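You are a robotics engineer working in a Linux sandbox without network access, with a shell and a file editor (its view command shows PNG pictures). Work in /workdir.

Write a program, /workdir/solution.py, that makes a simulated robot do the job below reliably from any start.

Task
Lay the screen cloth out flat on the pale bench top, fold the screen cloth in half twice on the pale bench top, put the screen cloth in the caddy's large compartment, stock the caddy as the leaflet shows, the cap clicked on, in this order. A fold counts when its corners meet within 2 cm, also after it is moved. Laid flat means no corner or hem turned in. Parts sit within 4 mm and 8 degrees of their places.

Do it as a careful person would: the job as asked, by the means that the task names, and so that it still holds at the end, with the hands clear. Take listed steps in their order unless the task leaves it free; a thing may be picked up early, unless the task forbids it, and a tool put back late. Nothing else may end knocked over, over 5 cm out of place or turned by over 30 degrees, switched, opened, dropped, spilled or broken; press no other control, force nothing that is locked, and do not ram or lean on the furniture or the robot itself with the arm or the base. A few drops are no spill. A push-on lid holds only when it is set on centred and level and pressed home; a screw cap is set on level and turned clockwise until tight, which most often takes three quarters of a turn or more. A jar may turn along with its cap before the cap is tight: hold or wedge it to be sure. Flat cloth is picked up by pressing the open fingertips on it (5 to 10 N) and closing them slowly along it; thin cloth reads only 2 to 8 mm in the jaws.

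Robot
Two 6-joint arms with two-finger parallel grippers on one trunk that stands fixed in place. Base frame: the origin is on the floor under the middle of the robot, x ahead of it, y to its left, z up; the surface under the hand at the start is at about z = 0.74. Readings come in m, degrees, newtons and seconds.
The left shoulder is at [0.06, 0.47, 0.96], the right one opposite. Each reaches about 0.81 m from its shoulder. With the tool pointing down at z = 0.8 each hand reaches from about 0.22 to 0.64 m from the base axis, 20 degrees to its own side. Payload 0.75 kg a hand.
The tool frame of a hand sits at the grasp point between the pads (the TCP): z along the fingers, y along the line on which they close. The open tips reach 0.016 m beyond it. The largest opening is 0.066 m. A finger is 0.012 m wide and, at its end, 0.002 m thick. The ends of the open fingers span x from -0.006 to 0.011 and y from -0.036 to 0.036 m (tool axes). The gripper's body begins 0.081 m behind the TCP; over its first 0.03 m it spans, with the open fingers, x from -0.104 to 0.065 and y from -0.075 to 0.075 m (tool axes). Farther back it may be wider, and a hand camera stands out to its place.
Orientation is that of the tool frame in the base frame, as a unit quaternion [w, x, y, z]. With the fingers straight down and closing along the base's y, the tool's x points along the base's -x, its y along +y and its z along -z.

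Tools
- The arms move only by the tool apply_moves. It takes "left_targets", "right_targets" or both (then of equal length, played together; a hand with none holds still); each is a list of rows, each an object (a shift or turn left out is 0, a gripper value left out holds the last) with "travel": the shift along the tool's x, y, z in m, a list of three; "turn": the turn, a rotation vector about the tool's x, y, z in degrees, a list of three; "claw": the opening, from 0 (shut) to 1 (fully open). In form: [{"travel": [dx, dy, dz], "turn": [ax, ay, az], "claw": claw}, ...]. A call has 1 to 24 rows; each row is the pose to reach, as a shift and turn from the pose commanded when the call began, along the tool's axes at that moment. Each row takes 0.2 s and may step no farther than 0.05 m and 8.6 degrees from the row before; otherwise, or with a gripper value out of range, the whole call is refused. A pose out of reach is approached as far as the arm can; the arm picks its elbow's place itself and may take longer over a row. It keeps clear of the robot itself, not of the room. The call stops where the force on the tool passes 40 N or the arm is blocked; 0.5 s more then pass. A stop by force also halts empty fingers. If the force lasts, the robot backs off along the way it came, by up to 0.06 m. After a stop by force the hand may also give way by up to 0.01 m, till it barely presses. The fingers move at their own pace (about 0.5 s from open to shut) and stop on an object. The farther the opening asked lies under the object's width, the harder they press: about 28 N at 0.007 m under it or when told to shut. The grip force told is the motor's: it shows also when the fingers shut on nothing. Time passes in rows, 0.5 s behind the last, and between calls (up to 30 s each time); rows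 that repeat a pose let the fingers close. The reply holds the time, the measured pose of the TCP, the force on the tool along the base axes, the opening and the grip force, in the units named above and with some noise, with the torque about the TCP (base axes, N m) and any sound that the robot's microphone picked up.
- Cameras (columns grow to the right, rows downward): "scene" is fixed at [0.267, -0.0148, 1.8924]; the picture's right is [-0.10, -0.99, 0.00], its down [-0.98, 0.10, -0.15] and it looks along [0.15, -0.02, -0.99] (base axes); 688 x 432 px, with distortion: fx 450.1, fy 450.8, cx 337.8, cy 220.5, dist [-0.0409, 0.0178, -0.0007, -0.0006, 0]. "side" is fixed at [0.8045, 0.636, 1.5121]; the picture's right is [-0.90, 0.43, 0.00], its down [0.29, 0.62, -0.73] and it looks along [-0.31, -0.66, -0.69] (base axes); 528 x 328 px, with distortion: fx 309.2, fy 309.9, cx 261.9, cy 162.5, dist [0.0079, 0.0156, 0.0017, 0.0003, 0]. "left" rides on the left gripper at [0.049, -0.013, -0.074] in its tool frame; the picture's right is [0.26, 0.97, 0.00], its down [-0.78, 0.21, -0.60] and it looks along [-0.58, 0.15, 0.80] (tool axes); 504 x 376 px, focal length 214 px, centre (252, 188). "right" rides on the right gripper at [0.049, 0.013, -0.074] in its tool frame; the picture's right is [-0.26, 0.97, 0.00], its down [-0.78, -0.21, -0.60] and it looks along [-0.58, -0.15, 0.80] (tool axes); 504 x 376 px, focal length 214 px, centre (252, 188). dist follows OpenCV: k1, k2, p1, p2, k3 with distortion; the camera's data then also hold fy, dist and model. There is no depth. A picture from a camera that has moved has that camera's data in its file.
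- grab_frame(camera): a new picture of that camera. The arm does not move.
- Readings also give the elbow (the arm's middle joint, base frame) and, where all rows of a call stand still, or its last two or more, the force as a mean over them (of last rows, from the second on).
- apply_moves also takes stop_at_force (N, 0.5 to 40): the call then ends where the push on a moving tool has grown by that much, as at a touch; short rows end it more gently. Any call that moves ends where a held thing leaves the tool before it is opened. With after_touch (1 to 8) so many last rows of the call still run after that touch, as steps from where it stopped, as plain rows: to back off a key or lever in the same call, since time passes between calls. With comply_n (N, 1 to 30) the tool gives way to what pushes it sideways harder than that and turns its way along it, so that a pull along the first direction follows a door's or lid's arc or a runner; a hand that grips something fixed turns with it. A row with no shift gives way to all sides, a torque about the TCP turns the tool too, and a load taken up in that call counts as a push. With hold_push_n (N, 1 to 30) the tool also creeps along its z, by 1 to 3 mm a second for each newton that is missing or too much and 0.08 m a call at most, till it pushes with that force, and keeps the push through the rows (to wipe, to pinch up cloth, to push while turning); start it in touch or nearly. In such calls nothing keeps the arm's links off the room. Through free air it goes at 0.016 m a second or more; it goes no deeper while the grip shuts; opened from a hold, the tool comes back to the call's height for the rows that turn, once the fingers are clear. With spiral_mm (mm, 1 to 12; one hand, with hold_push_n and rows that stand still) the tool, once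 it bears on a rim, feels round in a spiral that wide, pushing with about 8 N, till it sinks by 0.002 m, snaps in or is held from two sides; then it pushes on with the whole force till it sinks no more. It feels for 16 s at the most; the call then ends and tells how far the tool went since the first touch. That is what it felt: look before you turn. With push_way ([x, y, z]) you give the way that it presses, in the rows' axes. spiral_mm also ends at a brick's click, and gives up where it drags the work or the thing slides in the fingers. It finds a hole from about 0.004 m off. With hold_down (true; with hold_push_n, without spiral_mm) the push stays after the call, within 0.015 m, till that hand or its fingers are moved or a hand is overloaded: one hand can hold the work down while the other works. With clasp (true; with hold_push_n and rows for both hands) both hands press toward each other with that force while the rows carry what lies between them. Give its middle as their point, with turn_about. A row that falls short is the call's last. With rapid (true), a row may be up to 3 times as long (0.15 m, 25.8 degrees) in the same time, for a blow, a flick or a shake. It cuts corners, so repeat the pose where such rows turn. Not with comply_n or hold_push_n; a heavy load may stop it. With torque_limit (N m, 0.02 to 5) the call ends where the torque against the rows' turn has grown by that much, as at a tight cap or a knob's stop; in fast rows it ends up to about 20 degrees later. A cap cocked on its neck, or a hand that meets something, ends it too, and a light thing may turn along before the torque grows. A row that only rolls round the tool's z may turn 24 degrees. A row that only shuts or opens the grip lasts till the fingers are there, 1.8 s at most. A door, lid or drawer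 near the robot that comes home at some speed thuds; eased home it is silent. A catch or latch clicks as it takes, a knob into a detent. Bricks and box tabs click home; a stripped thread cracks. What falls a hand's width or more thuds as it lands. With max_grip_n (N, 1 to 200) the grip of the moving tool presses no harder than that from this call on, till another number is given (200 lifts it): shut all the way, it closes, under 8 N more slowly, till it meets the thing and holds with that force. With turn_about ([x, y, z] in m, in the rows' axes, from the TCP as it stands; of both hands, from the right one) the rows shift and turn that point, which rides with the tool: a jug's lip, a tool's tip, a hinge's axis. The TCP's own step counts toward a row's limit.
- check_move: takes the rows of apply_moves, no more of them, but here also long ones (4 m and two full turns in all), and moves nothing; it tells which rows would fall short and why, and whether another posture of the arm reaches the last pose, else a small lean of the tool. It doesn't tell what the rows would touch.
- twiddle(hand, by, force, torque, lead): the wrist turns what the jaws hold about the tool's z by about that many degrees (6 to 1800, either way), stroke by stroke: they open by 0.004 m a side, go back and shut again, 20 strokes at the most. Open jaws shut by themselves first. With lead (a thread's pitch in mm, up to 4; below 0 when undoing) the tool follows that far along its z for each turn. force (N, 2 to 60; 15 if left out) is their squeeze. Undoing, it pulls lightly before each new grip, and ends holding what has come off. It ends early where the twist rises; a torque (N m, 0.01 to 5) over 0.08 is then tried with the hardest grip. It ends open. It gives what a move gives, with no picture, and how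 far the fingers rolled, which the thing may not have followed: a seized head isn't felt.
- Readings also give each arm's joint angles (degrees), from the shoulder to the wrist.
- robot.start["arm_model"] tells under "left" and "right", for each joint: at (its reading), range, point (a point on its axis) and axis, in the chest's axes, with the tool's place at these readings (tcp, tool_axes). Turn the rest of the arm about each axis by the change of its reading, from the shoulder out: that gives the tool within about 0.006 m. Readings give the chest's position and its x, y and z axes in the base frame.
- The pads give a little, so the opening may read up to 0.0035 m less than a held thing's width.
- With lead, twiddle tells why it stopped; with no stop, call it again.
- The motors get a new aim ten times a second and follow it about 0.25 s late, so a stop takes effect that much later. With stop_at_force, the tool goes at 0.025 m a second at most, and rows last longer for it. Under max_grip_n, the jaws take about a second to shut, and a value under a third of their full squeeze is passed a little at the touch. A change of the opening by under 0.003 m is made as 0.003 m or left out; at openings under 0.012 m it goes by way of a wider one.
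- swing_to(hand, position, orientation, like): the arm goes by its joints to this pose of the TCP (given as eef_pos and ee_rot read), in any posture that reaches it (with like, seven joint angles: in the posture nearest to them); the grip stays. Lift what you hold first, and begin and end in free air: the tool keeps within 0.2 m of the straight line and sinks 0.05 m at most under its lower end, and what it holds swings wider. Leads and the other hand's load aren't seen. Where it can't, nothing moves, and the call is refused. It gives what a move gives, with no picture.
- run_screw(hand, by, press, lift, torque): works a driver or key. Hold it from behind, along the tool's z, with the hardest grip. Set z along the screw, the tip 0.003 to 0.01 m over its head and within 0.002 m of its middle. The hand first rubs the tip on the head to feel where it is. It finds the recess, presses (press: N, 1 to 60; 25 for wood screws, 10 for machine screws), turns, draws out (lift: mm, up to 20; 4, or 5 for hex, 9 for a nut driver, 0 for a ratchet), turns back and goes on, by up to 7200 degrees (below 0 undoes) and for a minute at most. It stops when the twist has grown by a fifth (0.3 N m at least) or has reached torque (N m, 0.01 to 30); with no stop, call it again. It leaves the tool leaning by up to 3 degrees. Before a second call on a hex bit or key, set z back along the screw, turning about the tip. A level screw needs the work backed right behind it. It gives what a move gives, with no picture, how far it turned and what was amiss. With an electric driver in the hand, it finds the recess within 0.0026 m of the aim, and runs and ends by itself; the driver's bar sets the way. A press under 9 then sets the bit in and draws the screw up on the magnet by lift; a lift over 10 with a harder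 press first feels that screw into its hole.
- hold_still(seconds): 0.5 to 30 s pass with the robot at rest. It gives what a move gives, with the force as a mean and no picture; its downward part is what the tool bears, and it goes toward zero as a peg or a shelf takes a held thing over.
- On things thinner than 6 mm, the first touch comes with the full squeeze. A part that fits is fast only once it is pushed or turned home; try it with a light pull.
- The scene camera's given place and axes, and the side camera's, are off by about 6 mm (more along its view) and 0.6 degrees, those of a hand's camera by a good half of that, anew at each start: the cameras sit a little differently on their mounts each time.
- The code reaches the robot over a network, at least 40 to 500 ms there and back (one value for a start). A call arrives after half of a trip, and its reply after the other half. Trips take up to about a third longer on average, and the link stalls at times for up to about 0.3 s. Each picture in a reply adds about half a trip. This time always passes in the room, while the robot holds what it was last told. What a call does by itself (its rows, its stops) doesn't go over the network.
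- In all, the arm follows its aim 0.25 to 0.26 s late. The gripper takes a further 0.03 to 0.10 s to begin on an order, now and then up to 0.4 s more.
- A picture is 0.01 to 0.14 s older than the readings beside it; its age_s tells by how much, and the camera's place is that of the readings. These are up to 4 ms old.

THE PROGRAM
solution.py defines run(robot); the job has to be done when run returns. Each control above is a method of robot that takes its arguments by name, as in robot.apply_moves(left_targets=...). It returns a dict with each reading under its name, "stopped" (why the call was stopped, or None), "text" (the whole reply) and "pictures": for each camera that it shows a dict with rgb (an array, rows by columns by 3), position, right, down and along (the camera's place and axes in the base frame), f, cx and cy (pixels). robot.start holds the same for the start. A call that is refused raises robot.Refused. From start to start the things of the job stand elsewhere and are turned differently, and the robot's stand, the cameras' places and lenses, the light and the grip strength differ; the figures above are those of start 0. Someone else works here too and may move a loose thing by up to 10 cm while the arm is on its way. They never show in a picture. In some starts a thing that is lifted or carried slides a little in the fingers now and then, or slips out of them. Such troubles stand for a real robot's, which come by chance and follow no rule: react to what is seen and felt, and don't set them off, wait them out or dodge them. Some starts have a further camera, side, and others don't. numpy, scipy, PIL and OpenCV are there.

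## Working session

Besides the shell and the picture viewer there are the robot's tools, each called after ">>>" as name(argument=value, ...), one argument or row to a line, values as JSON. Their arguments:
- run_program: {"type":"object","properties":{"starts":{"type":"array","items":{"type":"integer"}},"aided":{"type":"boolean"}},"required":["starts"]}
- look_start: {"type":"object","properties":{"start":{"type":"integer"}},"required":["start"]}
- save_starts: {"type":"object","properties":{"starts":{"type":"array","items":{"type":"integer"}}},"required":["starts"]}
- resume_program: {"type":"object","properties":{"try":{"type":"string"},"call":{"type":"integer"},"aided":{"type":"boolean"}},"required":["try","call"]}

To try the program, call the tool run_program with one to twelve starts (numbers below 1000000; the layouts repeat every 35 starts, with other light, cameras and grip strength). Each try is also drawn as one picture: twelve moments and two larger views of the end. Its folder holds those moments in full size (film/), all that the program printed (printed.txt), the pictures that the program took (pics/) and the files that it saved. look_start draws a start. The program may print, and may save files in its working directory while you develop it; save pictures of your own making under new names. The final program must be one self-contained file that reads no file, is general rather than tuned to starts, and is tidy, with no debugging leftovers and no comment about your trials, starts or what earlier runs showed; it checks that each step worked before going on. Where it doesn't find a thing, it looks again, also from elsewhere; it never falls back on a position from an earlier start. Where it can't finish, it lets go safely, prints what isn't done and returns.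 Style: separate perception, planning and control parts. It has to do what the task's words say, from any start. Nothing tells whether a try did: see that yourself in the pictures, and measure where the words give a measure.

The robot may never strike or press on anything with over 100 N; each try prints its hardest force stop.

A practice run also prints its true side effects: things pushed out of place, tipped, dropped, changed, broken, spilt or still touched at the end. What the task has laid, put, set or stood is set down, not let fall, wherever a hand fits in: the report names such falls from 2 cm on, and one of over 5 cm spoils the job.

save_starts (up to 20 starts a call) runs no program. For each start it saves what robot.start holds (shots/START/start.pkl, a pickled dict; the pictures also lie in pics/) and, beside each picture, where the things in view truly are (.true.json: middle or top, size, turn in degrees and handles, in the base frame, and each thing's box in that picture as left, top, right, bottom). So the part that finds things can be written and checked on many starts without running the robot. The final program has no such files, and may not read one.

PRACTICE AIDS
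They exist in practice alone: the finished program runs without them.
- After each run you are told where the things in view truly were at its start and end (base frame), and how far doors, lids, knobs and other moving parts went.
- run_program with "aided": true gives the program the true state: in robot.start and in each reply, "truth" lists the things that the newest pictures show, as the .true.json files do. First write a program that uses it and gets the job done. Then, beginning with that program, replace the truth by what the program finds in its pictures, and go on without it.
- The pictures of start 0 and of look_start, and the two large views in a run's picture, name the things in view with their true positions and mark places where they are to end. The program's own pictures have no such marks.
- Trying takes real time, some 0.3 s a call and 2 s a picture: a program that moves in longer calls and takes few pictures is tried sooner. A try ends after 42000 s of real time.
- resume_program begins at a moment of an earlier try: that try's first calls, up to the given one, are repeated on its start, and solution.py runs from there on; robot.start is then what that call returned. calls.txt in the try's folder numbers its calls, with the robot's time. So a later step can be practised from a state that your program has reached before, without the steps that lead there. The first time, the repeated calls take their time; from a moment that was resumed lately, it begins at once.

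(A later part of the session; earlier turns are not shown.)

```bash
cd /workdir/runs; for d in 114_*; do echo -n "$d "; grep TRIAL $d/log.txt | awk '{printf "%s%s ", substr($5,1,3), ($NF=="True"?"+":"-")}'; echo " again $(grep -c 'ease again' $d/log.txt)"; done; grep MISHAP 114_*/log.txt | cut -c1-150; cd ../dev; sed -i "s/ and p!='pump cap'//; s/x\[1\]<3/x[1]<5/" a93.py; python3 a93.py 114 | awk '/^pump cap/{f=1} /^dusting/{f=0} f||/^  bias/'
```

```text
114_start171 cle+ cle+ cap+ cap- cap+ cap+ cap+ bru+ bru- bru+ tub- tub- tub- tub- tub+ bul- bul+  again 17
114_start503 cle+ cle+ cap+ cap+ cap+ cap- cap- cap+ bru+ bru+ tub+ tub+ bul+ bul+  again 13
114_start504 cle+ cle+ cap+ cap+ cap+ cap+ cap- cap- cap- cap- cap+ bru+ bru+  again 10
114_start508 cle+ cle+ cap+ cap+ cap+ cap+ cap+ bru- bru+ tub+ tub+ bul+ bul+  again 9
114_start509 cle+ cle+ cap+ cap- cap+ cap+ cap+ bru+ bru+ tub+ tub+ bul+ bul+  again 9
114_start510 cle+ cle+ cap+ cap+ cap- cap- cap- cap+ bru+ bru+ tub- tub- tub- tub+ bul- bul+  again 14
114_start511 cle+ cle+ cap+ cap- cap+ cap- cap+ bru+ bru+ tub+ tub+  again 11
114_start512 cle+ cle+ cap- cap+ cap+ cap+ cap+ bru+ bru+ tub+ tub+ bul+ bul+  again 7
114_start513 cle+ cle+ cap- cap+ cap+ cap+ cap+ bru+ bru+ tub+ tub+ bul+ bul- bul+  again 6
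114_start514 cle+ cle- cle+ cap+ cap+ cap+ cap+ cap- cap+ cap- cap- cap- cap+ bru+ bru+ tub+ tub+ bul- bul+  again 26
114_start515 cle+ cle+ cap+ cap+ cap+ cap- cap- cap+ bru+ bru+ tub- tub+ tub+ tub- tub- tub+ bul+ bul+  again 19
114_start516 cle- cle- cle+ cap+ cap- cap- cap- cap- cap+ bru+ bru+ tub- tub- tub+ bul- bul+  again 13
114_start171/log.txt:[125 t260] MISHAP the pump cap is not in the fingers
114_start504/log.txt:[336 t590] MISHAP the hand does not get to the dusting brush
114_start504/log.txt:[344 t607] MISHAP the hand does not get to the dusting brush
114_start504/log.txt:[352 t625] MISHAP the hand does not get to the dusting brush
114_start504/log.txt:[360 t643] MISHAP the hand does not get to the dusting brush
114_start504/log.txt:[369 t661] MISHAP the hand does not get to the dusting brush
114_start511/log.txt:[141 t301] MISHAP the pump cap has moved
114_start511/log.txt:[425 t783] MISHAP the air bulb is not where it was
114_start514/log.txt:[267 t462] MISHAP the screen cleaner cannot be seen in its socket
  bias [ 0.2 -0.2] [1.  0.6] 24
pump cap
   171 0 lean 12 put 15 read [-1.1  0.3  2.5] true [ 0.  -1.2] bias [ 1.1 -1.5] tilt 0 sunk [ 0.1  0.4 -6.5] 0
   171 1 lean 12 put 15 read [-0.8 -1.1  1.7] true [ 0.  -1.2] bias [ 0.8 -0.1] tilt 0 sunk [ 2.3  0.  -1.3] 2
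   171 2 lean 12 put 15 read [-1.1 -0.7  2.9] true [ 1.  -1.2] bias [ 2.1 -0.5] tilt 2 sunk [-0.2 -0.1 -9.4] 2
   171 3 lean 12 put 15 read [-0.7 -0.2  4. ] true [ 1.  -0.2] bias [ 1.7 -0. ] tilt 2 sunk [-0.3 -0.5 -8.3] 2
   171 4 lean 12 put 15 read [-0.4  0.6  2.9] true [1.  0.8] bias [1.4 0.2] tilt 2 sunk [-0.6 -0.8 -9.3] 2
   503 0 lean 0 put 0 read [-1.  -0.7  2. ] true [ 0.  -1.2] bias [ 1.  -0.5] tilt 1 sunk [-1.1 -0.1 -9.3] 1
   503 1 lean 0 put 0 read [-0.7 -0.   1.8] true [ 0.  -0.2] bias [ 0.7 -0.2] tilt 1 sunk [ 0.7 -0.9 -9.1] 1
   503 2 lean 0 put 0 read [-2.1 -0.6  2. ] true [-1.  -1.2] bias [ 1.1 -0.6] tilt 1 sunk [-1.6 -0.6 -9.6] 1
   503 3 lean 0 put 0 read [-0.3 -0.3  2.8] true [ 1.  -0.2] bias [1.3 0.1] tilt 1 sunk [ 2.2 -0.4 -1.7] 3
   503 4 lean 0 put 0 read [-0.9 -1.7  0.8] true [ 2.  -1.2] bias [2.9 0.5] tilt 4 sunk [ 2.7 -0.7 -0.1] 3
   504 0 lean 0 put 15 read [-1.4  0.   2.5] true [ 0.  -0.2] bias [ 1.4 -0.2] tilt 0 sunk [ 0.4  0.3 -9.6] 0
   504 1 lean 0 put 15 read [-1.7  0.2  2.5] true [ 1.  -0.2] bias [ 2.7 -0.4] tilt 0 sunk [-0.4 -0.2 -9.6] 0
   504 2 lean 0 put 15 read [-0.5  0.   3.6] true [ 2.  -0.2] bias [ 2.5 -0.2] tilt 0 sunk [ 0.  -0.  -9.3] 1
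   504 3 lean 0 put 15 read [-1.2 -0.7  2.5] true [ 2.  -2.2] bias [ 3.2 -1.5] tilt 2 sunk [ 0.9  1.1 -5.4] 9
   504 4 lean 0 put 15 read [-1.3 -0.6  1.9] true [ 0.  -0.2] bias [1.3 0.4] tilt 4 sunk [ 0.3 -0.3 -4.5] 3
   508 0 lean 12 put 15 read [-0.5 -0.2  2.3] true [ 1.  -1.2] bias [ 1.5 -1. ] tilt 1 sunk [ -0.2   0.  -10.1] 2
   508 1 lean 12 put 15 read [-0.5 -0.9  1.2] true [ 1.  -1.2] bias [ 1.5 -0.3] tilt 2 sunk [-0.  -0.7 -8.5] 2
   508 2 lean 12 put 15 read [-0.5 -0.6  0.8] true [ 1.  -1.2] bias [ 1.5 -0.6] tilt 2 sunk [ 0.8 -0.2 -9.9] 2
   508 3 lean 12 put 15 read [-0.9 -0.7  2.8] true [ 1.  -1.2] bias [ 1.9 -0.5] tilt 2 sunk [ 0.4 -0.3 -9.9] 2
   508 4 lean 12 put 15 read [-0.3 -0.4  3. ] true [ 2.  -1.2] bias [ 2.3 -0.8] tilt 2 sunk [ -0.7  -0.3 -10. ] 2
   509 0 lean 0 put 0 read [-1.  -0.9  2.1] true [ 1.  -1.2] bias [ 2.  -0.3] tilt 0 sunk [ 1.3 -0.3 -5.4] 12
   509 1 lean 0 put 0 read [-1.1 -0.1  1.7] true [ 0.  -0.2] bias [ 1.1 -0.1] tilt 1 sunk [ 1.6  0.  -1.5] 2
   509 2 lean 0 put 0 read [-1.7 -0.5 -1.5] true [ 0.  -1.2] bias [ 1.7 -0.7] tilt 1 sunk [ 1.4 -0.8 -5.2] 1
   509 3 lean 0 put 0 read [-0.8 -0.   3.7] true [ 0.  -0.2] bias [ 0.8 -0.2] tilt 1 sunk [-0.   0.  -8.3] 1
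   509 4 lean 0 put 0 read [-1.  -0.3  1.4] true [ 0.  -0.2] bias [1.  0.1] tilt 1 sunk [ 0.7 -0.4 -6.1] 1
   510 0 lean 0 put 15 read [-0.9 -0.3  3.3] true [ 1.  -1.2] bias [ 1.9 -0.9] tilt 0 sunk [ 0.3 -0.2 -8.6] 0
   510 1 lean 0 put 15 read [-0.5 -0.7  2.1] true [ 2.  -1.2] bias [ 2.5 -0.5] tilt 1 sunk [ 2.2  0.6 -5.3] 9
   510 2 lean 0 put 15 read [-0.4 -0.   2.1] true [ 3.  -1.2] bias [ 3.4 -1.2] tilt 2 sunk [ 3.3  0.7 -0.2] 8
   510 3 lean 0 put 15 read [-1.1 -0.6  3.2] true [ 3.  -1.2] bias [ 4.1 -0.6] tilt 2 sunk [ 2.1  0.9 -0.4] 6
   510 4 lean 0 put 15 read [-0.7 -1.1  3. ] true [ 4.  -1.2] bias [ 4.7 -0.1] tilt 6 sunk [ 2.   0.9 -2.2] 8
   511 0 lean 22 put 15 read [-0.  -0.1  3.9] true [ 1.  -0.2] bias [ 1.  -0.1] tilt 0 sunk [  1.   -0.6 -10.9] 0
   511 1 lean 22 put 15 read [-0.  -0.9  3.2] true [ 1.  -1.2] bias [ 1.  -0.3] tilt 0 sunk [ 0.6 -0.2 -4.2] 1
   511 2 lean 22 put 15 read [ 0.4 -1.   5.8] true [ 1.  -1.2] bias [ 0.6 -0.2] tilt 1 sunk [ 0.3  0.  -5.6] 1
   511 3 lean 22 put 15 read [-0.8 -0.1  2.4] true [ 0.  -0.2] bias [ 0.8 -0.1] tilt 1 sunk [2.6 0.9 0.5] 1
   511 4 lean 22 put 15 read [-0.9  0.2  2.8] true [ 0.  -0.2] bias [ 0.9 -0.4] tilt 1 sunk [-0.   0.2 -5.7] 1
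   512 0 lean 0 put 0 read [-1.2 -0.6  1.8] true [ 1.  -1.2] bias [ 2.2 -0.6] tilt 0 sunk [ 2.3  0.3 -1.2] 3
   512 1 lean 0 put 0 read [-0.7  0.1  2.6] true [ 2.  -0.2] bias [ 2.7 -0.3] tilt 7 sunk [ 1.3 -0.4 -6.5] 8
   512 2 lean 0 put 0 read [-1.5  0.5  1.5] true [ 0.  -0.2] bias [ 1.5 -0.7] tilt 1 sunk [ 0.6  0.3 -8.3] 1
   512 3 lean 0 put 0 read [-1.  -0.8  2.2] true [ 0.  -1.2] bias [ 1.  -0.4] tilt 1 sunk [-0.2  0.6 -6.1] 1
   512 4 lean 0 put 0 read [-0.4 -0.3  2.8] true [ 1.  -1.2] bias [ 1.4 -0.9] tilt 1 sunk [ 0.3  0.9 -8.5] 1
   513 0 lean 0 put 15 read [-1.2 -0.4  2.1] true [ 1.  -1.2] bias [ 2.2 -0.8] tilt 3 sunk [ 1.1  0.2 -1.1] 3
   513 1 lean 0 put 15 read [-1.3 -0.6  0.7] true [ 1.  -1.2] bias [ 2.3 -0.6] tilt 3 sunk [ 0.9 -0.1 -7. ] 2
   513 2 lean 0 put 15 read [-0.5 -0.3  1.6] true [ 2.  -0.2] bias [2.5 0.1] tilt 5 sunk [-0.1 -0.5 -5.8] 4
   513 3 lean 0 put 15 read [-1.3 -0.9  1.5] true [ 1.  -1.2] bias [ 2.3 -0.3] tilt 1 sunk [ 0.3 -0.2 -7.9] 3
   513 4 lean 0 put 15 read [-0.4 -0.3  1.8] true [ 2.  -1.2] bias [ 2.4 -0.9] tilt 5 sunk [-0.   0.1 -6.4] 6
   514 0 lean 0 put 0 read [-0.2  0.2  4.8] true [ 1.  -1.2] bias [ 1.2 -1.4] tilt 0 sunk [-1.  -0.4 -9.5] 0
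   514 1 lean 0 put 0 read [-1.7 -0.   2. ] true [ 0.  -1.2] bias [ 1.7 -1.2] tilt 0 sunk [-0.2  0.3 -7.6] 0
   514 2 lean 0 put 0 read [-1.4 -0.3  3.3] true [ 0.  -1.2] bias [ 1.4 -0.9] tilt 0 sunk [ 0.1  0.4 -8.4] 0
   514 3 lean 0 put 0 read [ 0.6  2.9 11.4] true [-7.   7.8] bias [-7.6  4.9] tilt 16 sunk [ 1.7 -6.4 -7.1] 34
   514 0 lean 12 put 0 read [-0.   0.   4.4] true [ 2.  -1.2] bias [ 2.  -1.2] tilt 1 sunk [ 4.  -0.4 -0.2] 1
   514 1 lean 12 put 0 read [-0.7  0.7 -2.1] true [ 2.  -0.2] bias [ 2.7 -0.9] tilt 8 sunk [-0.1  1.  -7.5] 8
   514 2 lean 12 put 0 read [-2.1 -1.4  1.3] true [ 0.  -3.2] bias [ 2.1 -1.8] tilt 1 sunk [ 2.3  0.7 -0.2] 1
   514 3 lean 12 put 0 read [0.  0.5 2.2] true [ 2.  -0.2] bias [ 2.  -0.7] tilt 1 sunk [ 2.2 -0.4 -2.7] 1
   514 4 lean 12 put 0 read [-0.9  0.6  1.8] true [ 1.  -0.2] bias [ 1.9 -0.8] tilt 2 sunk [ 3.9  1.  -2.1] 4
   515 0 lean 0 put 15 read [-1.6 -0.3  3.6] true [ 0.  -1.2] bias [ 1.6 -0.9] tilt 0 sunk [ 0.3  0.8 -7.7] 6
   515 1 lean 0 put 15 read [-1.2  0.1  2. ] true [ 2.  -0.2] bias [ 3.2 -0.3] tilt 9 sunk [ 0.6  0.8 -7.5] 8
   515 2 lean 0 put 15 read [-1.1 -0.3  1. ] true [ 1.  -1.2] bias [ 2.1 -0.9] tilt 6 sunk [ 0.3  0.2 -6. ] 7
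   515 3 lean 0 put 15 read [0.2 0.  0.8] true [ 3.  -1.2] bias [ 2.8 -1.2] tilt 2 sunk [3.9 2.2 0.2] 3
   515 4 lean 0 put 15 read [-0.5 -0.8  2.1] true [ 1.  -1.2] bias [ 1.5 -0.4] tilt 3 sunk [ 3.1  0.7 -0.5] 3
   516 0 lean 0 put 105 read [ 0.1 -1.6  2.4] true [1.  0.8] bias [0.9 2.4] tilt 0 sunk [ 0.8 -0.3 -7.1] 7
   516 1 lean 0 put 105 read [ 1.2 -0.7  3.4] true [2.  1.8] bias [0.8 2.5] tilt 3 sunk [ 0.1  1.1 -3.9] 18
   516 2 lean 0 put 105 read [ 0.2 -1.4  3.1] true [0.  1.8] bias [-0.2  3.2] tilt 1 sunk [ 2.1 -1.1 -0.3] 3
   516 3 lean 0 put 105 read [ 0.  -0.2  1.3] true [0.  2.8] bias [0. 3.] tilt 3 sunk [ 0.5  1.9 -2.9] 13
   516 4 lean 0 put 105 read [ 0.3 -0.3  1.9] true [1.  0.8] bias [0.7 1.1] tilt 5 sunk [ 0.9 -0.  -1.5] 2
  bias [ 1.4 -0.4] [0.7 0.9] 39
  bias [-0.3 -1.1] [0.7 1. ] 19
  bias [ 0.1 -0.5] [0.7 0.5] 30
  bias [-2.  -0.9] [0.9 0.6] 14
```

```bash
cd /workdir/runs; grep -v "\] ease" 114_start504/log.txt | tail -32 | cut -c1-220; echo; grep -v "\] ease" 114_start511/log.txt | grep -i "bulb\|NOTE\|STOCKED" | cut -c1-220
```

```text
[400 t724] inspect shift [0.1, -0.0, 0.7] tilt 0.3 score 0.61 foot [601.6, -408.5, 790.6] w 0.013 TRUE([606.0, -401.0] foot 790.0 tilt 3)
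[410 t738] aim [0.6, 2.3, 0.0]
[410 t738] above [0.9, 1.5, 2.2] TRUE([606.0, -403.0] foot 776.0 tilt 3)
[411 t740] sunk 0.009 [0.2, -0.1, -8.1] [-6.3  0.7  2.5] TRUE([606.0, -402.0] foot 765.0 tilt 6)
[411 t740] TRIAL dusting brush 2 True
[412 t741] sunk 0.015 [-0.5, 0.1, -14.9] [-5.5  0.9  2.8] TRUE([605.0, -402.0] foot 758.0 tilt 6)
[413 t743] sunk 0.03270000000000001 [-0.4, -1.0, -31.2] [-6.9 -0.3  3.7] TRUE([604.0, -405.0] foot 744.0 tilt 3)
[416 t747] in_seat dusting brush [1.1, 6.9, -0.6] tilt 0.6 score 0.38 TRUE([603.0, -407.0] foot 744.0 tilt 0)
[418 t754] in_seat dusting brush [-2.0, -1.7, 0.1] tilt 0.3 score 0.55 TRUE([603.0, -407.0] foot 744.0 tilt 0)
[418 t754] STOCKED dusting brush
[423 t770] hand sees air bulb [409.6, 50.5, 740.0] tilt 0 col 0.87 crisp 0.80 TRUE([409.0, 55.0] foot 740.0 tilt 0)
[423 t770] take air bulb left 0 345 330 seen ([409.6, 50.5, 740.0], 0, 0.87) TRUE([409.0, 55.0] foot 740.0 tilt 0)
[428 t778] gripped 0.0425 TRUE([409.0, 58.0] foot 739.0 tilt 3)
[430 t780] inspect shift [-2.5, -1.8, 1.6] tilt 3.2 score 0.70 foot [411.5, 49.5, 782.0] w 0.041 TRUE([410.0, 58.0] foot 782.0 tilt 3)
[432 t785] inspect shift [-0.2, -0.1, 0.5] tilt 0.3 score 0.71 foot [443.1, 230.1, 781.8] w 0.041 TRUE([438.0, 236.0] foot 784.0 tilt 1)
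[434 t788] inspect shift [-0.1, -0.3, -0.0] tilt 0.3 score 0.70 foot [443.1, 231.3, 754.8] w 0.041 TRUE([438.0, 237.0] foot 757.0 tilt 1)
[441 t798] down [-2.0, 1.2, 2.4] [-5.7  3.4 10.5] TRUE([437.0, 239.0] foot 740.0 tilt 0)
[444 t803] hand sees air bulb [439.5, 234.2, 740.0] tilt 0 col 0.88 crisp 0.79 TRUE([437.0, 239.0] foot 740.0 tilt 0)
[444 t803] set [444.0, 232.0, 740.0] TRUE([437.0, 239.0] foot 740.0 tilt 0)
[447 t808] TROUBLE Traceback (most recent call last):
  File "solution.py", line 3584, in run
    stock_caddy(rig, bench)
    ~~~~~~~~~~~^^^^^^^^^^^^
  File "solution.py", line 3174, in stock_caddy
    stock_part(rig, bench, part)
    ~~~~~~~~~~^^^^^^^^^^^^^^^^^^
  File "solution.py", line 3143, in stock_part
    raise Trouble(f"no hand can get at the {part.name}")
<run_path>.Trouble: no hand can get at the swab tube

[448 t813] END ['put the swab tube in its place', 'put the air bulb in its place'] real 1276
[448 t813] real 1275.6290926933289

[68 t147] hand sees air bulb [560.3, 126.0, 740.0] tilt 0 col 0.75 crisp 0.80 TRUE([559.0, 123.0] foot 740.0 tilt 0)
[136 t284] STOCKED screen cleaner
[257 t467] NOTE apply_moves heard: snap STOPPED None {'heard': 'snap'}
[258 t470] STOCKED pump cap
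[330 t598] STOCKED dusting brush
[395 t722] STOCKED swab tube
[400 t736] hand sees air bulb [556.9, 120.6, 740.0] tilt 0 col 0.60 crisp 0.71 TRUE([559.0, 123.0] foot 740.0 tilt 0)
[400 t736] take air bulb left 12 15 300 seen ([556.9, 120.6, 740.0], 0, 0.6) TRUE([559.0, 123.0] foot 740.0 tilt 0)
[425 t783] take air bulb right 22 165 45 seen None TRUE([396.0, -39.0] foot 740.0 tilt 0)
[425 t783] MISHAP the air bulb is not where it was
<run_path>.Trouble: the air bulb cannot be found
[450 t826] END ['put the air bulb in its place'] real 1338
```

```bash
cd /workdir/runs; grep -v "\] ease" 114_start504/log.txt | awk '/STOCKED pump/{f=1} f' | head -36 | cut -c1-220; echo; grep -v "\] ease" 114_start511/log.txt | awk '/STOCKED swab/{f=1} f' | cut -c1-220;  grep -v "\] ease" 114_start514/log.txt | awk '/TRIAL pump cap 3/{f=1} f' | head -40| cut -c1-200; ls 114_start504/pics | tail -42 | tr '\n' ' '; ls 114_start511/pics | tail -22 | tr '\n' ' '
```

```text
[330 t574] STOCKED pump cap
[335 t586] hand sees dusting brush [320.2, 164.8, 744.0] tilt 0 col 0.24 crisp 0.67 TRUE([318.0, 165.0] foot 744.0 tilt 0)
[335 t586] take dusting brush right 38 75 60 seen ([320.2, 164.8, 744.0], 0, 0.24) TRUE([318.0, 165.0] foot 744.0 tilt 0)
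[336 t590] MISHAP the hand does not get to the dusting brush
[343 t603] hand sees dusting brush [319.0, 168.4, 744.0] tilt 0 col 0.20 crisp 0.71 TRUE([318.0, 165.0] foot 744.0 tilt 0)
[343 t603] take dusting brush right 45 90 75 seen ([319.0, 168.4, 744.0], 0, 0.2) TRUE([318.0, 165.0] foot 744.0 tilt 0)
[344 t607] MISHAP the hand does not get to the dusting brush
[351 t620] hand sees dusting brush [319.0, 171.6, 744.0] tilt 0 col 0.26 crisp 0.70 TRUE([318.0, 165.0] foot 744.0 tilt 0)
[351 t620] take dusting brush right 52 90 75 seen ([319.0, 171.6, 744.0], 0, 0.26) TRUE([318.0, 165.0] foot 744.0 tilt 0)
[352 t625] MISHAP the hand does not get to the dusting brush
[359 t639] hand sees dusting brush [320.1, 164.0, 744.0] tilt 0 col 0.25 crisp 0.70 TRUE([318.0, 165.0] foot 744.0 tilt 0)
[359 t639] take dusting brush right 38 75 60 seen ([320.1, 164.0, 744.0], 0, 0.25) TRUE([318.0, 165.0] foot 744.0 tilt 0)
[360 t643] MISHAP the hand does not get to the dusting brush
[367 t656] hand sees dusting brush [319.1, 168.0, 744.0] tilt 0 col 0.21 crisp 0.70 TRUE([318.0, 165.0] foot 744.0 tilt 0)
[367 t656] take dusting brush right 45 90 75 seen ([319.1, 168.0, 744.0], 0, 0.21) TRUE([318.0, 165.0] foot 744.0 tilt 0)
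[369 t661] MISHAP the hand does not get to the dusting brush
[377 t676] hand sees dusting brush [319.5, 171.9, 744.0] tilt 0 col 0.21 crisp 0.69 TRUE([318.0, 165.0] foot 744.0 tilt 0)
[377 t676] take dusting brush right 52 90 75 seen ([319.5, 171.9, 744.0], 0, 0.21) TRUE([318.0, 165.0] foot 744.0 tilt 0)
[382 t685] gripped 0.013 TRUE([319.0, 170.0] foot 744.0 tilt 6)
[384 t687] inspect shift [1.2, -0.5, -7.2] tilt 6.5 score 0.71 foot [319.3, 164.5, 786.7] w 0.013 TRUE([318.0, 171.0] foot 785.0 tilt 6)
[387 t700] inspect shift [3.2, 0.4, -0.1] tilt 0.8 score 0.62 foot [575.7, -415.2, 788.7] w 0.013 TRUE([580.0, -410.0] foot 788.0 tilt 1)
[387 t700] socket [2.2, 0.9] shine 0.34 share 0.71 [600.3, -411.3]
[389 t706] inspect shift [-0.3, 0.1, 0.7] tilt 0.7 score 0.61 foot [599.7, -409.7, 786.5] w 0.013 TRUE([604.0, -405.0] foot 786.0 tilt 1)
[394 t713] aim [0.6, 2.3, 0.0]
[394 t713] above [0.9, 1.9, 2.2] TRUE([604.0, -405.0] foot 776.0 tilt 0)
[395 t715] sunk 0.009 [0.3, -0.5, -7.3] [-6.8  1.5  2.1] TRUE([605.0, -405.0] foot 766.0 tilt 3)
[395 t715] TRIAL dusting brush 1 True
[398 t718] inspect shift [1.4, 0.6, -2.8] tilt 0.3 score 0.61 foot [579.7, -414.1, 793.9] w 0.013 TRUE([584.0, -407.0] foot 793.0 tilt 3)
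[398 t718] socket [0.1, -0.1] shine 0.11 share 0.31 [600.4, -411.5]
[400 t724] inspect shift [0.1, -0.0, 0.7] tilt 0.3 score 0.61 foot [601.6, -408.5, 790.6] w 0.013 TRUE([606.0, -401.0] foot 790.0 tilt 3)
[410 t738] aim [0.6, 2.3, 0.0]
[410 t738] above [0.9, 1.5, 2.2] TRUE([606.0, -403.0] foot 776.0 tilt 3)
[411 t740] sunk 0.009 [0.2, -0.1, -8.1] [-6.3  0.7  2.5] TRUE([606.0, -402.0] foot 765.0 tilt 6)
[411 t740] TRIAL dusting brush 2 True
[412 t741] sunk 0.015 [-0.5, 0.1, -14.9] [-5.5  0.9  2.8] TRUE([605.0, -402.0] foot 758.0 tilt 6)
[413 t743] sunk 0.03270000000000001 [-0.4, -1.0, -31.2] [-6.9 -0.3  3.7] TRUE([604.0, -405.0] foot 744.0 tilt 3)

[395 t722] STOCKED swab tube
[400 t736] hand sees air bulb [556.9, 120.6, 740.0] tilt 0 col 0.60 crisp 0.71 TRUE([559.0, 123.0] foot 740.0 tilt 0)
[400 t736] take air bulb left 12 15 300 seen ([556.9, 120.6, 740.0], 0, 0.6) TRUE([559.0, 123.0] foot 740.0 tilt 0)
[405 t745] gripped 0.049 TRUE([558.0, 125.0] foot 740.0 tilt 1)
[407 t747] inspect shift [0.7, -1.0, -9.4] tilt 7.2 score 0.56 foot [552.7, 120.8, 789.4] w 0.0488 TRUE([558.0, 125.0] foot 782.0 tilt 1)
[409 t755] inspect shift [-0.6, -0.1, 0.8] tilt 0.6 score 0.58 foot [389.1, -36.5, 779.9] w 0.049 TRUE([389.0, -34.0] foot 770.0 tilt 6)
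[411 t759] inspect shift [0.4, 0.3, -0.1] tilt 0.8 score 0.59 foot [387.8, -35.7, 753.9] w 0.049 TRUE([388.0, -33.0] foot 744.0 tilt 6)
[417 t767] down [1.4, -1.4, 6.8] [1.1 0.2 8.7] TRUE([391.0, -38.0] foot 739.0 tilt 4)
[420 t772] set [390.0, -38.0, 740.0] TRUE([396.0, -39.0] foot 740.0 tilt 0)
[425 t783] take air bulb right 22 165 45 seen None TRUE([396.0, -39.0] foot 740.0 tilt 0)
[425 t783] MISHAP the air bulb is not where it was
[448 t819] TROUBLE Traceback (most recent call last):
  File "solution.py", line 3584, in run
    stock_caddy(rig, bench)
    ~~~~~~~~~~~^^^^^^^^^^^^
  File "solution.py", line 3174, in stock_caddy
    stock_part(rig, bench, part)
    ~~~~~~~~~~^^^^^^^^^^^^^^^^^^
  File "solution.py", line 3131, in stock_part
    sighting, rig.heard = locate(rig, bench, part), ""
                          ~~~~~~^^^^^^^^^^^^^^^^^^
  File "solution.py", line 3057, in locate
    raise Trouble(f"the {part.name} cannot be found")
<run_path>.Trouble: the air bulb cannot be found

[450 t826] END ['put the air bulb in its place'] real 1338
[450 t826] real 1338.2675912380219
[242 t432] TRIAL pump cap 3 True
[245 t435] inspect shift [0.0, -0.1, -0.2] tilt 0.3 score 0.73 foot [596.2, -411.0, 876.9] w 0.0257 TRUE([604.0, -411.0] foot 876.0 tilt 0)
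[245 t435] bottle [588.8, -403.4, 846.2] 0.48 tilt 3.7 TRUE([603.0, -409.0] foot 744.0 tilt 0)
[248 t441] inspect shift [-0.2, 0.3, 0.2] tilt 0.4 score 0.73 foot [589.8, -402.6, 862.3] w 0.0257 TRUE([598.0, -403.0] foot 862.0 tilt 1)
[263 t458] aim [-1.2, 0.0, 0.0]
[263 t458] above [0.6, 2.9, 11.4] TRUE([596.0, -401.0] foot 858.0 tilt 16)
[264 t460] sunk 0.009 [1.7, -6.4, -7.1] [ 1.5  0.8 12.1] TRUE([593.0, -410.0] foot 842.0 tilt 34)
[264 t460] TRIAL pump cap 4 True
[267 t462] inspect shift [-2.4, 1.1, -12.1] tilt 26.6 score 0.79 foot [595.9, -415.3, 878.2] w 0.0257 TRUE([598.0, -417.0] foot 869.0 tilt 32)
[267 t462] bottle [595.0, -406.7, 846.3] 0.37 tilt 0.7 TRUE([604.0, -410.0] foot 744.0 tilt 0)
[267 t462] MISHAP the screen cleaner cannot be seen in its socket
[271 t477] inspect shift [0.5, -0.3, 0.6] tilt 0.9 score 0.78 foot [596.4, -302.6, 773.0] w 0.0257 TRUE([603.0, -302.0] foot 769.0 tilt 5)
[273 t480] inspect shift [-0.5, -0.4, -0.7] tilt 1.4 score 0.78 foot [595.7, -302.8, 745.8] w 0.0257 TRUE([602.0, -302.0] foot 742.0 tilt 5)
[284 t494] down [4.4, 2.5, 6.7] [-1.6  2.8 12.8] TRUE([608.0, -291.0] foot 741.0 tilt 6)
[287 t499] hand sees pump cap [604.4, -289.5, 740.0] tilt 0 col 0.78 crisp 0.81 TRUE([608.0, -290.0] foot 740.0 tilt 0)
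[287 t499] set [598.0, -294.0, 740.0] TRUE([608.0, -290.0] foot 740.0 tilt 0)
[292 t512] hand sees pump cap [601.8, -290.1, 740.0] tilt 0 col 0.74 crisp 0.82 TRUE([608.0, -290.0] foot 740.0 tilt 0)
[292 t512] take pump cap right 12 15 0 seen ([601.8, -290.1, 740.0], 0, 0.74) TRUE([608.0, -290.0] foot 740.0 tilt 0)
[296 t519] gripped 0.0257 TRUE([608.0, -290.0] foot 740.0 tilt 0)
[298 t521] inspect shift [-1.3, -0.3, -0.0] tilt 0.1 score 0.69 foot [603.8, -288.0, 783.8] w 0.0257 TRUE([612.0, -288.0] foot 784.0 tilt 1)
[302 t528] inspect shift [0.2, -0.1, 0.0] tilt 0.2 score 0.71 foot [596.2, -409.0, 877.3] w 0.0257 TRUE([604.0, -409.0] foot 877.0 tilt 1)
[302 t528] bottle [596.7, -410.1, 847.5] 0.52 tilt 1.0 TRUE([604.0, -410.0] foot 744.0 tilt 0)
[305 t534] inspect shift [-0.0, -0.0, 0.1] tilt 0.2 score 0.71 foot [597.7, -410.4, 863.4] w 0.0257 TRUE([605.0, -410.0] foot 863.0 tilt 1)
[320 t552] aim [-0.9, -0.0, 0.0]
[320 t552] above [-0.0, 0.0, 4.4] TRUE([605.0, -410.0] foot 852.0 tilt 1)
[321 t553] sunk 0.009 [4.0, -0.4, -0.2] [1.3 0.3 8.5] TRUE([608.0, -410.0] foot 848.0 tilt 1)
[321 t553] TRIAL pump cap 1 False
[324 t556] inspect shift [0.1, 0.3, -0.3] tilt 0.6 score 0.70 foot [598.6, -410.0, 882.0] w 0.0257 TRUE([607.0, -410.0] foot 882.0 tilt 1)
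[324 t556] bottle [596.4, -409.6, 847.1] 0.50 tilt 1.0 TRUE([603.0, -409.0] foot 744.0 tilt 0)
[327 t562] inspect shift [0.8, 0.1, 0.5] tilt 0.4 score 0.70 foot [599.1, -409.6, 866.1] w 0.0257 TRUE([607.0, -410.0] foot 866.0 tilt 1)
[342 t580] aim [-0.9, -0.0, 0.0]
[342 t580] above [-0.7, 0.7, -2.1] TRUE([605.0, -409.0] foot 844.0 tilt 8)
[343 t581] sunk 0.009 [-0.1, 1.0, -7.5] [ 0.8 -0.4  1.6] TRUE([605.0, -409.0] foot 839.0 tilt 8)
[343 t581] TRIAL pump cap 2 True
[346 t584] inspect shift [0.3, -0.3, -1.3] tilt 8.4 score 0.68 foot [593.5, -408.6, 879.3] w 0.0257 TRUE([604.0, -408.0] foot 877.0 tilt 8)
[346 t584] bottle [596.8, -410.0, 847.0] 0.52 tilt 1.1 TRUE([603.0, -409.0] foot 744.0 tilt 0)
[349 t590] inspect shift [0.4, 0.2, 0.2] tilt 0.2 score 0.67 foot [594.0, -408.6, 861.6] w 0.0257 TRUE([602.0, -409.0] foot 862.0 tilt 1)
[364 t608] aim [-0.7, 0.0, 0.0]
[364 t608] above [-2.1, -1.4, 1.3] TRUE([603.0, -412.0] foot 849.0 tilt 1)
[365 t610] sunk 0.009 [2.3, 0.7, -0.2] [-3.8 -0.6  9. ] TRUE([606.0, -410.0] foot 848.0 tilt 1)
404_scene.json 404_scene.png 406_right.json 406_right.png 413_scene.json 413_scene.png 414_scene.json 414_scene.png 416_right.json 416_right.png 423_right.json 423_right.png 426_right.json 426_right.png 428_right.json 428_right.png 438_right.json 438_right.png 440_right.json 440_right.png 457_right.json 457_right.png 459_right.json 459_right.png 461_scene.json 461_scene.png 462_scene.json 462_scene.png 464_left.json 464_left.png 471_left.json 471_left.png 473_left.json 473_left.png 475_left.json 475_left.png 486_left.json 486_left.png 488_scene.json 488_scene.png 489_scene.json 489_scene.png 472_scene.json 472_scene.png 473_scene.json 473_scene.png 474_scene.json 474_scene.png 476_left.json 476_left.png 478_left.json 478_left.png 480_left.json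 480_left.png 482_left.json 482_left.png 485_right.json 485_right.png 487_right.json 487_right.png 489_right.json 489_right.png 491_right.json 491_right.png 
```

```bash
cd /workdir/dev; rm -f ../view/a.png; ls ../runs/114_start504/pics | grep png | awk -F_ '$1>355 && $1<418' | tr '\n' ' '; python3 z.py 3 '114_start504/pics/36[0-9]_*.png' '114_start504/pics/37[0-9]_right.png' '114_start504/pics/416_right.png' '114_start504/pics/489_scene.png' '114_start511/pics/474_scene.png'
```

```text
356_right.png 371_scene.png 372_scene.png 374_right.png 379_scene.png 380_scene.png 382_right.png 387_scene.png 388_scene.png 390_right.png 395_scene.png 396_scene.png 398_right.png 403_scene.png 404_scene.png 406_right.png 413_scene.png 414_scene.png 416_right.png 
```

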